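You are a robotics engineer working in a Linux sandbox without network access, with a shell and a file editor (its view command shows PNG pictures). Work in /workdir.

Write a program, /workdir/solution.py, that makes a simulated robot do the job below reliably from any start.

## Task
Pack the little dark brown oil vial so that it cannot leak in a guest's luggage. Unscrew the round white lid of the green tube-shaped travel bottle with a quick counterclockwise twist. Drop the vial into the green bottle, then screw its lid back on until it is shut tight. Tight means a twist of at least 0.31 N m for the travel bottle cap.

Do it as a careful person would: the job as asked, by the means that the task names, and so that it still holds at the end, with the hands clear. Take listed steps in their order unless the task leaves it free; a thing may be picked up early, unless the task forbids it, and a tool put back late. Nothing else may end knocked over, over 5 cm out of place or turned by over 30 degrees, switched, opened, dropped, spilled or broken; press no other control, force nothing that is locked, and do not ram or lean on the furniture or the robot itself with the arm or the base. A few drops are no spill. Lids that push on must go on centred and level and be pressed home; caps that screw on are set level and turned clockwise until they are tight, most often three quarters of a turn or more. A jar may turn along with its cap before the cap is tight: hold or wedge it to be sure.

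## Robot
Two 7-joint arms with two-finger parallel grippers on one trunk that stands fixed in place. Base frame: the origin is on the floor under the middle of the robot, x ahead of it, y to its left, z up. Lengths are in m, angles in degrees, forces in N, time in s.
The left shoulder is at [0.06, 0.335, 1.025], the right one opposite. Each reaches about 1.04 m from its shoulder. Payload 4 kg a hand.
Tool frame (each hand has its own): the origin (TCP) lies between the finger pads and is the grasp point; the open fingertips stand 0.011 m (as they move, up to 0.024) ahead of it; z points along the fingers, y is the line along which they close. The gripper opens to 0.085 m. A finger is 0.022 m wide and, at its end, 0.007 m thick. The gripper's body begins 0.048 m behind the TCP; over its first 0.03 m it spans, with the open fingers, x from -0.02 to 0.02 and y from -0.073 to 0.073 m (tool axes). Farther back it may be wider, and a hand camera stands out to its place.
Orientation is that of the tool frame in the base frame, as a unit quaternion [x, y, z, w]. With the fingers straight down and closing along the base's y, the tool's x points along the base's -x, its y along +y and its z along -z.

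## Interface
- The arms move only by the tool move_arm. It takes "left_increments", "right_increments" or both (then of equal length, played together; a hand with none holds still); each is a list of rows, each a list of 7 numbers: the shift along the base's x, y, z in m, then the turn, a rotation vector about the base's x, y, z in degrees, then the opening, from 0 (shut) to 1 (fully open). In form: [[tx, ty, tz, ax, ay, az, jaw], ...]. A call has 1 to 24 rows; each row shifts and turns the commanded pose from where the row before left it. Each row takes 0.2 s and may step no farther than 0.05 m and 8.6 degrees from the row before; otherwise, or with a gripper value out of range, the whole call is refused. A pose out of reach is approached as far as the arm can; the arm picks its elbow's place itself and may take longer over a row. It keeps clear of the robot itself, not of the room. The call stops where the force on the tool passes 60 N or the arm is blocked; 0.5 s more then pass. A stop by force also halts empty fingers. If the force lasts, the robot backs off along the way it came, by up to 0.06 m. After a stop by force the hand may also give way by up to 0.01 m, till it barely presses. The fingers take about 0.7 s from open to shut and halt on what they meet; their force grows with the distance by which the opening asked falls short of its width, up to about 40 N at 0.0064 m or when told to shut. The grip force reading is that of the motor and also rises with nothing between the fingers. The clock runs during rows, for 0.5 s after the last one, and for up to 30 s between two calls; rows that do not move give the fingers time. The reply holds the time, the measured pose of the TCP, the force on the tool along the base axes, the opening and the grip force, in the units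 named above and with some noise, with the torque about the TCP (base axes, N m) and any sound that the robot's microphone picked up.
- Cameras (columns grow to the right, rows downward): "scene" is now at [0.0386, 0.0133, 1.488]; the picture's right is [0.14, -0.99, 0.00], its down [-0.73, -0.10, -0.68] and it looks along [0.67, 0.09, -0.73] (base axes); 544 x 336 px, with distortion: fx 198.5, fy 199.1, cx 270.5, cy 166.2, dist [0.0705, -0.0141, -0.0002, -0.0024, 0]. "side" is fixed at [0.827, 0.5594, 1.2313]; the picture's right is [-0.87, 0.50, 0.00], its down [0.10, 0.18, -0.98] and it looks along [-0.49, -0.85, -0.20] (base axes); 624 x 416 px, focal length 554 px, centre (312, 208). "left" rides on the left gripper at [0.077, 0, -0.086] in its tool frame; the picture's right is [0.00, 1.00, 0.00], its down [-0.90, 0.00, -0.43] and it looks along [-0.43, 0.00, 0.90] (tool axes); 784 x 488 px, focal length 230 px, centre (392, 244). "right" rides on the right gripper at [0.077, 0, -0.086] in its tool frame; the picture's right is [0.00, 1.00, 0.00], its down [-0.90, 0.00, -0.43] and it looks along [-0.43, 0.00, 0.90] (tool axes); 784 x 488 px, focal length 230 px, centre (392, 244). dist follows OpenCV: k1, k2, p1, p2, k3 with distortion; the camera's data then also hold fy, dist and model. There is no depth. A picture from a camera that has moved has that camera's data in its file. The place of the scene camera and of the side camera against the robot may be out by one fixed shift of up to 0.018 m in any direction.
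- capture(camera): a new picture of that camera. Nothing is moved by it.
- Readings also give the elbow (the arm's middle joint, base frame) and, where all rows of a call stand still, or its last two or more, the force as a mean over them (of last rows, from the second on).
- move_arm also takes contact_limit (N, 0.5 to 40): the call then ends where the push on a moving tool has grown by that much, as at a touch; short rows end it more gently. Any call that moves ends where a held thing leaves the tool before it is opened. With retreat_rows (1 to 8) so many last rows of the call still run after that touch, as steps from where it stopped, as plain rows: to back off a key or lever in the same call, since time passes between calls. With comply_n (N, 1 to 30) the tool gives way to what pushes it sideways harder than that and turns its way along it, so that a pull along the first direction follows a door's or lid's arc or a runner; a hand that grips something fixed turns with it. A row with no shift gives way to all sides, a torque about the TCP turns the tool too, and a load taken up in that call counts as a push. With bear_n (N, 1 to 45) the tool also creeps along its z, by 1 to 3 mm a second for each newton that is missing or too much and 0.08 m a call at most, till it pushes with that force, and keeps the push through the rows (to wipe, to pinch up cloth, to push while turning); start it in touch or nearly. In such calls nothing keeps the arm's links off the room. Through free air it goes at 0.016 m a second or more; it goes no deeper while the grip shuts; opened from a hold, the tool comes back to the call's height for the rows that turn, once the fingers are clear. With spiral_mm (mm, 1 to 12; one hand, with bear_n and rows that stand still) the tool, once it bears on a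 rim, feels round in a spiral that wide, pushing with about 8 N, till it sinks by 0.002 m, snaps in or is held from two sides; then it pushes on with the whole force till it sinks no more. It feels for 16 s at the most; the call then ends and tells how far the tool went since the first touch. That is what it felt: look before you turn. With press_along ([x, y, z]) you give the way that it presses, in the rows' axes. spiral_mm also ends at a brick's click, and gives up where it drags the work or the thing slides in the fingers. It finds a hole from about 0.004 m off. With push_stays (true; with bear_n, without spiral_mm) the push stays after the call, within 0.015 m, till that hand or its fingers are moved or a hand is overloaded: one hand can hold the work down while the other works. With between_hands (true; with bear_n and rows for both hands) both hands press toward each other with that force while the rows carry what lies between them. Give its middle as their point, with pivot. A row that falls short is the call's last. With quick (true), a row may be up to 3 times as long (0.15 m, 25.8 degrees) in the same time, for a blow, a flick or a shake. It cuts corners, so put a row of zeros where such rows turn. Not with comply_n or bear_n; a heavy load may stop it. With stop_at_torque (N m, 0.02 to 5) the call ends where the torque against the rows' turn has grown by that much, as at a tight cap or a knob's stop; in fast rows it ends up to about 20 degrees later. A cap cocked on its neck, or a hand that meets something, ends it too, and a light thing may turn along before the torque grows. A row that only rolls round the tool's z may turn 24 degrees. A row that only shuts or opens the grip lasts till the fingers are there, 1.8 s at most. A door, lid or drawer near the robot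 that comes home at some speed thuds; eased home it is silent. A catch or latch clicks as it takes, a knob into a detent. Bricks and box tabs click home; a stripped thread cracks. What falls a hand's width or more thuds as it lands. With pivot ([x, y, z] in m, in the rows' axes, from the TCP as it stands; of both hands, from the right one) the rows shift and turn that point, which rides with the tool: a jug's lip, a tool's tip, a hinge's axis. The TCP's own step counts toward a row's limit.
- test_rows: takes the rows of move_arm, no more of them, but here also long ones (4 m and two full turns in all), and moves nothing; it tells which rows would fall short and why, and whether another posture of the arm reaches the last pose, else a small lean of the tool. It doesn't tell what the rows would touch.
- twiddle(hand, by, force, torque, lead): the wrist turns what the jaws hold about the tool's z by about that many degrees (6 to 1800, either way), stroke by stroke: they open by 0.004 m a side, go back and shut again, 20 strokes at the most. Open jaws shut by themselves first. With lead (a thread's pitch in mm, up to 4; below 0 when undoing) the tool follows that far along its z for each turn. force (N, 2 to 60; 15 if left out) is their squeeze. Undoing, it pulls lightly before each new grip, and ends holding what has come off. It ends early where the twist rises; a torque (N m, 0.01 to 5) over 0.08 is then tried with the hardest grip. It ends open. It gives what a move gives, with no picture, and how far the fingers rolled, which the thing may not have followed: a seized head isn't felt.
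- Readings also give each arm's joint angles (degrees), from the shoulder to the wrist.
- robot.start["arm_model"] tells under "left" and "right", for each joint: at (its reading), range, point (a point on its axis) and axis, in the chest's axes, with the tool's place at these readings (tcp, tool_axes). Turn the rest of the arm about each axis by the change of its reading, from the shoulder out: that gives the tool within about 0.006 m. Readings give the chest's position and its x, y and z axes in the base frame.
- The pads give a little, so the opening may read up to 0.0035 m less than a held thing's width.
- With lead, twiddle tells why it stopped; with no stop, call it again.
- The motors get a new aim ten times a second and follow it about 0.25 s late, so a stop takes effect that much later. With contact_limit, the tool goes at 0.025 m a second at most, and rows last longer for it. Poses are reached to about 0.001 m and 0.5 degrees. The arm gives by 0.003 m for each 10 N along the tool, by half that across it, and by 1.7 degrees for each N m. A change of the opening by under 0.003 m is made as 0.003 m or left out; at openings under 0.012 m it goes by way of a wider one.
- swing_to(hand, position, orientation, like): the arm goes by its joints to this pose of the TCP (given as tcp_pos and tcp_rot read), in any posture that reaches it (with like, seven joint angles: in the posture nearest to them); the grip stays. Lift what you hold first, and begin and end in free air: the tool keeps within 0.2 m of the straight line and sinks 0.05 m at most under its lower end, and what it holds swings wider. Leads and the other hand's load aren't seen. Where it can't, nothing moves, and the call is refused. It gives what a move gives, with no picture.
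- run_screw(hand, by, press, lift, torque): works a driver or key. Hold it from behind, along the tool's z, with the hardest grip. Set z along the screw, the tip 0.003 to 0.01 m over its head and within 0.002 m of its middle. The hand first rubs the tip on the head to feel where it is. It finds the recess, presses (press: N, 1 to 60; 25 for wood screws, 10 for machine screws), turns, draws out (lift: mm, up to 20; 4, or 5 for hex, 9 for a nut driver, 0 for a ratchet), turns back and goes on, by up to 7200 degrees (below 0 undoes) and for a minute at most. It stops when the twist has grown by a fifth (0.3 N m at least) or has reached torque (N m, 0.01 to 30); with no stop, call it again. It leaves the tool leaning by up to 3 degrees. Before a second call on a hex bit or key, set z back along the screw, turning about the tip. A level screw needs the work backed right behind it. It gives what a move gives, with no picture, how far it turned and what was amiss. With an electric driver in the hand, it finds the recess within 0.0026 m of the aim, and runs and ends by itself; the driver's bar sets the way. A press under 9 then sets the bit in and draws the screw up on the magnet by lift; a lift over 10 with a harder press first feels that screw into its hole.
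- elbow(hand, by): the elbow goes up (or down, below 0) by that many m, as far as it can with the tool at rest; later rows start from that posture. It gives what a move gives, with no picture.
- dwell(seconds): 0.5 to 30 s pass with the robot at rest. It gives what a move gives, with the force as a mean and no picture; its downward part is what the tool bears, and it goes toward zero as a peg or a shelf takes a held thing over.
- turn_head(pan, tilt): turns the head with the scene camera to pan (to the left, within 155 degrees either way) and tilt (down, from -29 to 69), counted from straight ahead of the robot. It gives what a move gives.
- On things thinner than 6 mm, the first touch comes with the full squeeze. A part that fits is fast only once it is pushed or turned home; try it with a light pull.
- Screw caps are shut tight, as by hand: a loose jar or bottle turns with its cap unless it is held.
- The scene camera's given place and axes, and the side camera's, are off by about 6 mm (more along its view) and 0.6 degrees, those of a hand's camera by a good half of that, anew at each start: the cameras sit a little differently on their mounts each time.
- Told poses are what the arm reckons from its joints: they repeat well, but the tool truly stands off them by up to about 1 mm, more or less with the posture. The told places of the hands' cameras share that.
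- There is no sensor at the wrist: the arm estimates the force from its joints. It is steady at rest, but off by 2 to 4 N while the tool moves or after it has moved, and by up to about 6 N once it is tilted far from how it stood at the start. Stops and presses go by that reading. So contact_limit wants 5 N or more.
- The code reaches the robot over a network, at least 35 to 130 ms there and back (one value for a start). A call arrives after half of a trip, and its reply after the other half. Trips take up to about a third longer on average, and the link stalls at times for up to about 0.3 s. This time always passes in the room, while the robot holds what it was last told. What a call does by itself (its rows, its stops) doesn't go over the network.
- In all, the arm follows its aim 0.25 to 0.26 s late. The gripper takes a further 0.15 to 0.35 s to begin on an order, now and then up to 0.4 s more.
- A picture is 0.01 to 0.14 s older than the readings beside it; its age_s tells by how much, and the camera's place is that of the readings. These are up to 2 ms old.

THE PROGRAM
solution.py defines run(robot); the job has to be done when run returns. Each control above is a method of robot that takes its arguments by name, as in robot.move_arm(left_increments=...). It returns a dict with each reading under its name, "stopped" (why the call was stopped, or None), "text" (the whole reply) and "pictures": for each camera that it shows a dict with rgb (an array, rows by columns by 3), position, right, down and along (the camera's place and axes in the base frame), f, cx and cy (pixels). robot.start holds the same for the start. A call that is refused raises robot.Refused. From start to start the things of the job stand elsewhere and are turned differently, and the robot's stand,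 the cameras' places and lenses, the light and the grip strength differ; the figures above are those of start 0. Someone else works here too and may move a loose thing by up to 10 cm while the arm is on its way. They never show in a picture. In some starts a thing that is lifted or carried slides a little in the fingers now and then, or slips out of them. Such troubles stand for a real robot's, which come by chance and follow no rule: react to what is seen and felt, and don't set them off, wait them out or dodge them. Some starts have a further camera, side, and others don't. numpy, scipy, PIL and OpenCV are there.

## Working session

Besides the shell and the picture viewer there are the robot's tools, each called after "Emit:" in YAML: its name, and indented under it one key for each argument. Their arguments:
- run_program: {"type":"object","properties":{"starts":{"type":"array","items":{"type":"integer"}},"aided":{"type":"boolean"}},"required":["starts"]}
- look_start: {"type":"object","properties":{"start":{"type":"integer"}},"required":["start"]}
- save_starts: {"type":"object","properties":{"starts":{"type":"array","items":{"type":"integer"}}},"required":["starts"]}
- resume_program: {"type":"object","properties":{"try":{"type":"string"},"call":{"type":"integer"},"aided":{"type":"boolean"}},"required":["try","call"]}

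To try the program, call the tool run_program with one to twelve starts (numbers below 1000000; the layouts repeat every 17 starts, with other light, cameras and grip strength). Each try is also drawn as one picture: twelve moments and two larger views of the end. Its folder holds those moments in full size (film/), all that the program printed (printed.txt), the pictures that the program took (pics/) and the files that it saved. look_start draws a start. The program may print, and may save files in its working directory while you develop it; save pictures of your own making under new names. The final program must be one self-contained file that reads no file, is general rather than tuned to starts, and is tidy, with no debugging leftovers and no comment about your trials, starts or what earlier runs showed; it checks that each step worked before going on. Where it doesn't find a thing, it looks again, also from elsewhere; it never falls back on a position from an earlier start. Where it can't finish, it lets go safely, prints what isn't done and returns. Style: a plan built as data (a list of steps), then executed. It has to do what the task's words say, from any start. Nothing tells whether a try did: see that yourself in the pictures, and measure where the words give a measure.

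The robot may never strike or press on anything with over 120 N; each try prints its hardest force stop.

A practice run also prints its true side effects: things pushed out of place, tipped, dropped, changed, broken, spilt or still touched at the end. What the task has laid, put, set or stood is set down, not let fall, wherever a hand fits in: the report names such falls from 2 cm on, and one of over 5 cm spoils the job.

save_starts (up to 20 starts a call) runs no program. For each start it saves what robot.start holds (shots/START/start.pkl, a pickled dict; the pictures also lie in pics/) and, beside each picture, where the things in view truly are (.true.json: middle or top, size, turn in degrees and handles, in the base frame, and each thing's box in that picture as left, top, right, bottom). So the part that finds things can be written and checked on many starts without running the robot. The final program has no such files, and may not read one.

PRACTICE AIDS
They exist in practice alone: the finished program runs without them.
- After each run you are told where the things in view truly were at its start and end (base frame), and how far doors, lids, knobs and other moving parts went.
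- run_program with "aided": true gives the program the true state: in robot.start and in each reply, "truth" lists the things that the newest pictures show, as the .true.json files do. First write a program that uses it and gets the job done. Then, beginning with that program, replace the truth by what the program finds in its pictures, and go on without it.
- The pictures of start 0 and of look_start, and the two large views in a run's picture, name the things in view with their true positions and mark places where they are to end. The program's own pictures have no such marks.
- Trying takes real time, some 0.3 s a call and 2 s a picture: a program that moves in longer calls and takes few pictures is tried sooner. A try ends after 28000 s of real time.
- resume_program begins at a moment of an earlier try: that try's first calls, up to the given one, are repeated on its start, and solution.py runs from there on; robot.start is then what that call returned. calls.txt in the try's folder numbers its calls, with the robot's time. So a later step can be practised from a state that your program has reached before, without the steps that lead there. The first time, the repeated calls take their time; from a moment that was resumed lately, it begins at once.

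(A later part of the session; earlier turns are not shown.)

Emit:
run_program:
  starts: [11,20,25,31,36,47]
  aided: true

```text
start 11: the program ran to its end; ended at 474 s after 250 calls; force stops 0; side effects: none; picture: runs/034_start11/film.png
truly, at the start (base frame, m): travel bottle middle [0.56, 0.052, 0.908], turned -157.0 degrees; lavender oil vial middle [0.585, -0.065, 0.891], turned -124.0 degrees; travel bottle cap middle [0.56, 0.052, 0.953], turned -157.0 degrees; alarm test key middle [0.645, 0.436, 0.896], slid to -0.0 (shut 0.0, open 0.003); travel bottle cap middle [0.752, 0.08, 0.953], turned 90.0 degrees; smoke alarm middle [0.66, 0.45, 0.877], turned -100.0 degrees; travel bottle middle [0.752, 0.08, 0.908], turned 90.0 degrees; travel bottle cap middle [0.752, 0.01, 0.953], turned 90.0 degrees
truly, at the end (base frame, m): travel bottle middle [0.56, 0.05, 0.908], turned -161.0 degrees; lavender oil vial middle [0.56, 0.051, 0.895], turned -120.0 degrees; travel bottle cap middle [0.56, 0.05, 0.953], turned 8.0 degrees; alarm test key middle [0.645, 0.436, 0.896], slid to -0.0 (shut 0.0, open 0.003); smoke alarm middle [0.66, 0.45, 0.877], turned -100.0 degrees; travel bottle cap middle [0.752, 0.01, 0.953], turned 90.0 degrees; travel bottle cap middle [0.752, 0.08, 0.953], turned 90.0 degrees; travel bottle middle [0.752, 0.01, 0.908], turned 90.0 degrees; travel bottle middle [0.752, 0.08, 0.908], turned 90.0 degrees; plain soap round middle [0.83, -0.1, 0.869], turned 90.0 degrees; plain soap round middle [0.845, -0.16, 0.869], turned 90.0 degrees; plain soap round middle [0.83, -0.22, 0.869], turned 90.0 degrees
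truly, parts that move: alarm test key slides from 0 (shut) to 3 (open) mm: -0 at the start, -0 to -0 on the way, -0 at the end; spare cells drawer slides from 0 (shut) to 304 (open) mm: 0 at the start, 0 to 0 on the way, 0 at the end; shampoo refill pump slides from 0 (shut) to 16 (open) mm: -0 at the start, -0 to -0 on the way, -0 at the end; spare soaps drawer slides from 0 (shut) to 304 (open) mm: 0 at the start, 0 to 0 on the way, 0 at the end; door keys drawer slides from 0 (shut) to 304 (open) mm: 0 at the start, 0 to 0 on the way, 0 at the end; cell test key slides from 0 (shut) to 3 (open) mm: -0 at the start, -0 to -0 on the way, -0 at the end
Could not unscrew the lid: the lid slipped out of the right hand.
Could not set the lid on: the lid slipped out of the right hand.
Done: the vial is in the bottle and the lid is tight.

start 20: the program ran to its end; ended at 703 s after 145 calls; force stops 0; side effects: none; picture: runs/034_start20/film.png
truly, at the start (base frame, m): travel bottle middle [0.56, -0.024, 0.908], turned 74.0 degrees; lavender oil vial middle [0.514, -0.182, 0.891], turned 9.0 degrees; travel bottle cap middle [0.56, -0.024, 0.953], turned 74.0 degrees; travel bottle cap middle [0.697, -0.09, 0.953], turned 90.0 degrees; travel bottle cap middle [0.697, -0.02, 0.953], turned 90.0 degrees; travel bottle middle [0.697, -0.09, 0.908], turned 90.0 degrees; travel bottle middle [0.697, -0.02, 0.908], turned 90.0 degrees
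truly, at the end (base frame, m): travel bottle middle [0.601, -0.051, 0.908], turned 74.0 degrees; lavender oil vial middle [0.514, -0.182, 0.891], turned 9.0 degrees; alarm test key middle [0.645, 0.336, 0.896], slid to -0.0 (shut 0.0, open 0.003); smoke alarm middle [0.66, 0.35, 0.877], turned -100.0 degrees; travel bottle cap middle [0.697, -0.09, 0.953], turned 90.0 degrees; travel bottle middle [0.697, -0.09, 0.908], turned 90.0 degrees; travel bottle cap middle [0.697, -0.02, 0.953], turned 90.0 degrees; plain soap round middle [0.83, -0.32, 0.869], turned 90.0 degrees; travel bottle middle [0.697, -0.02, 0.908], turned 90.0 degrees; plain soap round middle [0.845, -0.26, 0.869], turned 90.0 degrees
truly, parts that move: alarm test key slides from 0 (shut) to 3 (open) mm: -0 at the start, -0 to -0 on the way, -0 at the end; spare cells drawer slides from 0 (shut) to 304 (open) mm: 0 at the start, 0 to 0 on the way, 0 at the end; tap parts drawer slides from 0 (shut) to 304 (open) mm: 0 at the start, 0 to 0 on the way, 0 at the end; shampoo refill pump slides from 0 (shut) to 16 (open) mm: -0 at the start, -0 to -0 on the way, -0 at the end; conditioner refill pump slides from 0 (shut) to 16 (open) mm: -0 at the start, -0 to -0 on the way, -0 at the end; spare soaps drawer slides from 0 (shut) to 304 (open) mm: 0 at the start, 0 to 0 on the way, 0 at the end
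Could not unscrew the lid: the lid slipped out of the right hand.
Could not find bottle, lid and vial: the lid is nowhere to be seen.
Could not find bottle, lid and vial: the lid is nowhere to be seen.
Could not find bottle, lid and vial: the lid is nowhere to be seen.
Could not find bottle, lid and vial: the lid is nowhere to be seen.
Could not find bottle, lid and vial: the lid is nowhere to be seen.
Could not find bottle, lid and vial: the lid is nowhere to be seen.
Could not find bottle, lid and vial: the lid is nowhere to be seen.
Could not find bottle, lid and vial: the lid is nowhere to be seen.
Could not find bottle, lid and vial: the lid is nowhere to be seen.
Not done: vial in the bottle, lid screwed back tight, final check.

start 25: the program ran to its end; ended at 823 s after 424 calls; force stops 1, the hardest at 62 N; side effects: none; picture: runs/034_start25/film.png
truly, at the start (base frame, m): travel bottle middle [0.677, -0.063, 0.908], turned -35.0 degrees; lavender oil vial middle [0.608, -0.249, 0.891], turned -23.0 degrees; travel bottle cap middle [0.677, -0.063, 0.953], turned -35.0 degrees; alarm test key middle [0.645, 0.336, 0.896], slid to -0.0 (shut 0.0, open 0.003)
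truly, at the end (base frame, m): travel bottle middle [0.676, -0.063, 0.908], turned -35.0 degrees; lavender oil vial middle [0.677, -0.061, 0.895], turned -4.0 degrees; travel bottle cap middle [0.676, -0.063, 0.953], turned 171.0 degrees; alarm test key middle [0.645, 0.336, 0.896], slid to -0.0 (shut 0.0, open 0.003); smoke alarm middle [0.66, 0.35, 0.877], turned -100.0 degrees; travel bottle cap middle [0.771, -0.09, 0.953], turned 90.0 degrees; travel bottle cap middle [0.771, -0.02, 0.953], turned 90.0 degrees; travel bottle middle [0.771, -0.09, 0.908], turned 90.0 degrees; travel bottle middle [0.771, -0.02, 0.908], turned 90.0 degrees; plain soap round middle [0.83, -0.2, 0.869], turned 90.0 degrees
truly, parts that move: alarm test key slides from 0 (shut) to 3 (open) mm: -0 at the start, -0 to -0 on the way, -0 at the end; spare cells drawer slides from 0 (shut) to 304 (open) mm: 0 at the start, 0 to 0 on the way, 0 at the end; shampoo refill pump slides from 0 (shut) to 16 (open) mm: -0 at the start, -0 to -0 on the way, -0 at the end; spare soaps drawer slides from 0 (shut) to 304 (open) mm: 0 at the start, 0 to 0 on the way, 0 at the end; door keys drawer slides from 0 (shut) to 304 (open) mm: 0 at the start, 0 to 0 on the way, 0 at the end; cell test key slides from 0 (shut) to 3 (open) mm: -0 at the start, -0 to -0 on the way, -0 at the end
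Could not unscrew the lid: the lid slipped out of the right hand.
Could not set the lid on: the lid slipped out of the right hand.
Could not set the lid on: the lid slipped out of the right hand.
Could not move the bottle off what lies against it: the left hand did not get through.
Could not find bottle, lid and vial: the right hand did not get through.
Could not stand up what has fallen: the lid slipped out of the right hand.
Could not stand up what has fallen: the lid is no longer where it was.
Could not stand up what has fallen: something is still lying over.
Could not stand up what has fallen: the lid is no longer where it was.
Done: the vial is in the bottle and the lid is tight.

start 31: the program ran to its end; ended at 580 s after 319 calls; force stops 0; side effects: none; picture: runs/034_start31/film.png
truly, at the start (base frame, m): travel bottle middle [0.704, 0.01, 0.908], turned -100.0 degrees; lavender oil vial middle [0.71, -0.245, 0.891], turned -77.0 degrees; travel bottle cap middle [0.704, 0.01, 0.953], turned -100.0 degrees
truly, at the end (base frame, m): travel bottle middle [0.704, 0.009, 0.908], turned -102.0 degrees; lavender oil vial middle [0.706, 0.008, 0.895], turned -99.0 degrees; alarm test key middle [0.645, 0.336, 0.896], slid to -0.0 (shut 0.0, open 0.003); travel bottle cap middle [0.704, 0.009, 0.953], turned 39.0 degrees; smoke alarm middle [0.66, 0.35, 0.877], turned -100.0 degrees; plain soap round middle [0.83, -0.2, 0.869], turned 90.0 degrees
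truly, parts that move: alarm test key slides from 0 (shut) to 3 (open) mm: -0 at the start, -0 to -0 on the way, -0 at the end; spare cells drawer slides from 0 (shut) to 304 (open) mm: 0 at the start, 0 to 0 on the way, 0 at the end; spare soaps drawer slides from 0 (shut) to 304 (open) mm: 0 at the start, 0 to 0 on the way, 0 at the end; door keys drawer slides from 0 (shut) to 304 (open) mm: 0 at the start, 0 to 0 on the way, 0 at the end; cell test key slides from 0 (shut) to 3 (open) mm: -0 at the start, -0 to -0 on the way, -0 at the end
Could not unscrew the lid: the lid slipped out of the right hand.
Could not stand up what has fallen: the lid is no longer where it was.
Could not set the lid on: the lid slipped out of the right hand.
Could not move the bottle off what lies against it: the left hand did not get through.
Done: the vial is in the bottle and the lid is tight.

start 36: the program ran to its end; ended at 420 s after 210 calls; force stops 0; side effects: none; picture: runs/034_start36/film.png
truly, at the start (base frame, m): travel bottle middle [0.669, 0.055, 0.908], turned -156.0 degrees; lavender oil vial middle [0.57, -0.164, 0.891], turned 88.0 degrees; travel bottle cap middle [0.669, 0.055, 0.953], turned -156.0 degrees; alarm test key middle [0.645, 0.386, 0.896], slid to -0.0 (shut 0.0, open 0.003); smoke alarm middle [0.66, 0.4, 0.877], turned -100.0 degrees
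truly, at the end (base frame, m): travel bottle middle [0.661, 0.062, 0.908], turned -165.0 degrees; lavender oil vial middle [0.665, 0.058, 0.895], turned 107.0 degrees; travel bottle cap middle [0.661, 0.062, 0.953], turned 32.0 degrees; alarm test key middle [0.645, 0.386, 0.896], slid to -0.0 (shut 0.0, open 0.003); smoke alarm middle [0.66, 0.4, 0.877], turned -100.0 degrees; travel bottle cap middle [0.823, -0.04, 0.953], turned 90.0 degrees; travel bottle cap middle [0.823, 0.03, 0.953], turned 90.0 degrees; travel bottle middle [0.823, -0.04, 0.908], turned 90.0 degrees; travel bottle middle [0.823, 0.03, 0.908], turned 90.0 degrees; plain soap round middle [0.83, -0.15, 0.869], turned 90.0 degrees
truly, parts that move: alarm test key slides from 0 (shut) to 3 (open) mm: -0 at the start, -0 to -0 on the way, -0 at the end; spare cells drawer slides from 0 (shut) to 304 (open) mm: 0 at the start, 0 to 0 on the way, 0 at the end; tap parts drawer slides from 0 (shut) to 304 (open) mm: 0 at the start, 0 to 0 on the way, 0 at the end; spare soaps drawer slides from 0 (shut) to 304 (open) mm: 0 at the start, 0 to 0 on the way, 0 at the end; door keys drawer slides from 0 (shut) to 304 (open) mm: 0 at the start, 0 to 0 on the way, 0 at the end; cell test key slides from 0 (shut) to 3 (open) mm: -0 at the start, -0 to -0 on the way, -0 at the end
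Could not unscrew the lid: the lid slipped out of the right hand.
Could not stand up what has fallen: the right hand did not get hold of the lid.
Done: the vial is in the bottle and the lid is tight.

start 47: the program ran to its end; ended at 537 s after 171 calls; force stops 0; side effects: none; picture: runs/034_start47/film.png
truly, at the start (base frame, m): travel bottle middle [0.519, 0.002, 0.908], turned -26.0 degrees; lavender oil vial middle [0.508, -0.117, 0.891], turned -162.0 degrees; travel bottle cap middle [0.519, 0.002, 0.953], turned -26.0 degrees; travel bottle cap middle [0.703, 0.03, 0.953], turned 90.0 degrees; alarm test key middle [0.595, 0.386, 0.896], slid to -0.0 (shut 0.0, open 0.003); travel bottle middle [0.703, 0.03, 0.908], turned 90.0 degrees; travel bottle cap middle [0.703, -0.04, 0.953], turned 90.0 degrees; smoke alarm middle [0.61, 0.4, 0.877], turned -100.0 degrees; travel bottle middle [0.703, -0.04, 0.908], turned 90.0 degrees
truly, at the end (base frame, m): travel bottle middle [0.551, 0.007, 0.908], turned -25.0 degrees; lavender oil vial middle [0.508, -0.117, 0.891], turned -162.0 degrees; alarm test key middle [0.595, 0.386, 0.896], slid to -0.0 (shut 0.0, open 0.003); smoke alarm middle [0.61, 0.4, 0.877], turned -100.0 degrees; travel bottle cap middle [0.556, 0.009, 0.959], turned -97.0 degrees; plain soap round middle [0.78, -0.27, 0.869], turned 90.0 degrees; travel bottle cap middle [0.703, -0.04, 0.953], turned 90.0 degrees; plain soap round middle [0.795, -0.21, 0.869], turned 90.0 degrees; card stand middle [0.819, -0.4, 0.871], turned 90.0 degrees; travel bottle middle [0.703, -0.04, 0.908], turned 90.0 degrees; plain soap round middle [0.78, -0.15, 0.869], turned 90.0 degrees; light bulb middle [0.84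, 0.33, 0.907], turned 90.0 degrees; travel bottle cap middle [0.703, 0.03, 0.953], turned 90.0 degrees
truly, parts that move: alarm test key slides from 0 (shut) to 3 (open) mm: -0 at the start, -0 to -0 on the way, -0 at the end; spare cells drawer slides from 0 (shut) to 304 (open) mm: 0 at the start, 0 to 0 on the way, 0 at the end; shampoo refill pump slides from 0 (shut) to 16 (open) mm: -0 at the start, -0 to -0 on the way, -0 at the end
Could not unscrew the lid: the lid slipped out of the right hand.
Could not hold the bottle: the bottle is no longer where it was.
Could not hold the bottle: the bottle is no longer where it was.
Could not hold the bottle: the bottle is no longer where it was.
Could not hold the bottle: the bottle is no longer where it was.
Could not hold the bottle: the bottle is no longer where it was.
Could not hold the bottle: the bottle is no longer where it was.
Could not hold the bottle: the bottle is no longer where it was.
Could not hold the bottle: the bottle is no longer where it was.
Could not hold the bottle: the bottle is no longer where it was.
Not done: vial in the bottle, lid screwed back tight, final check.
```

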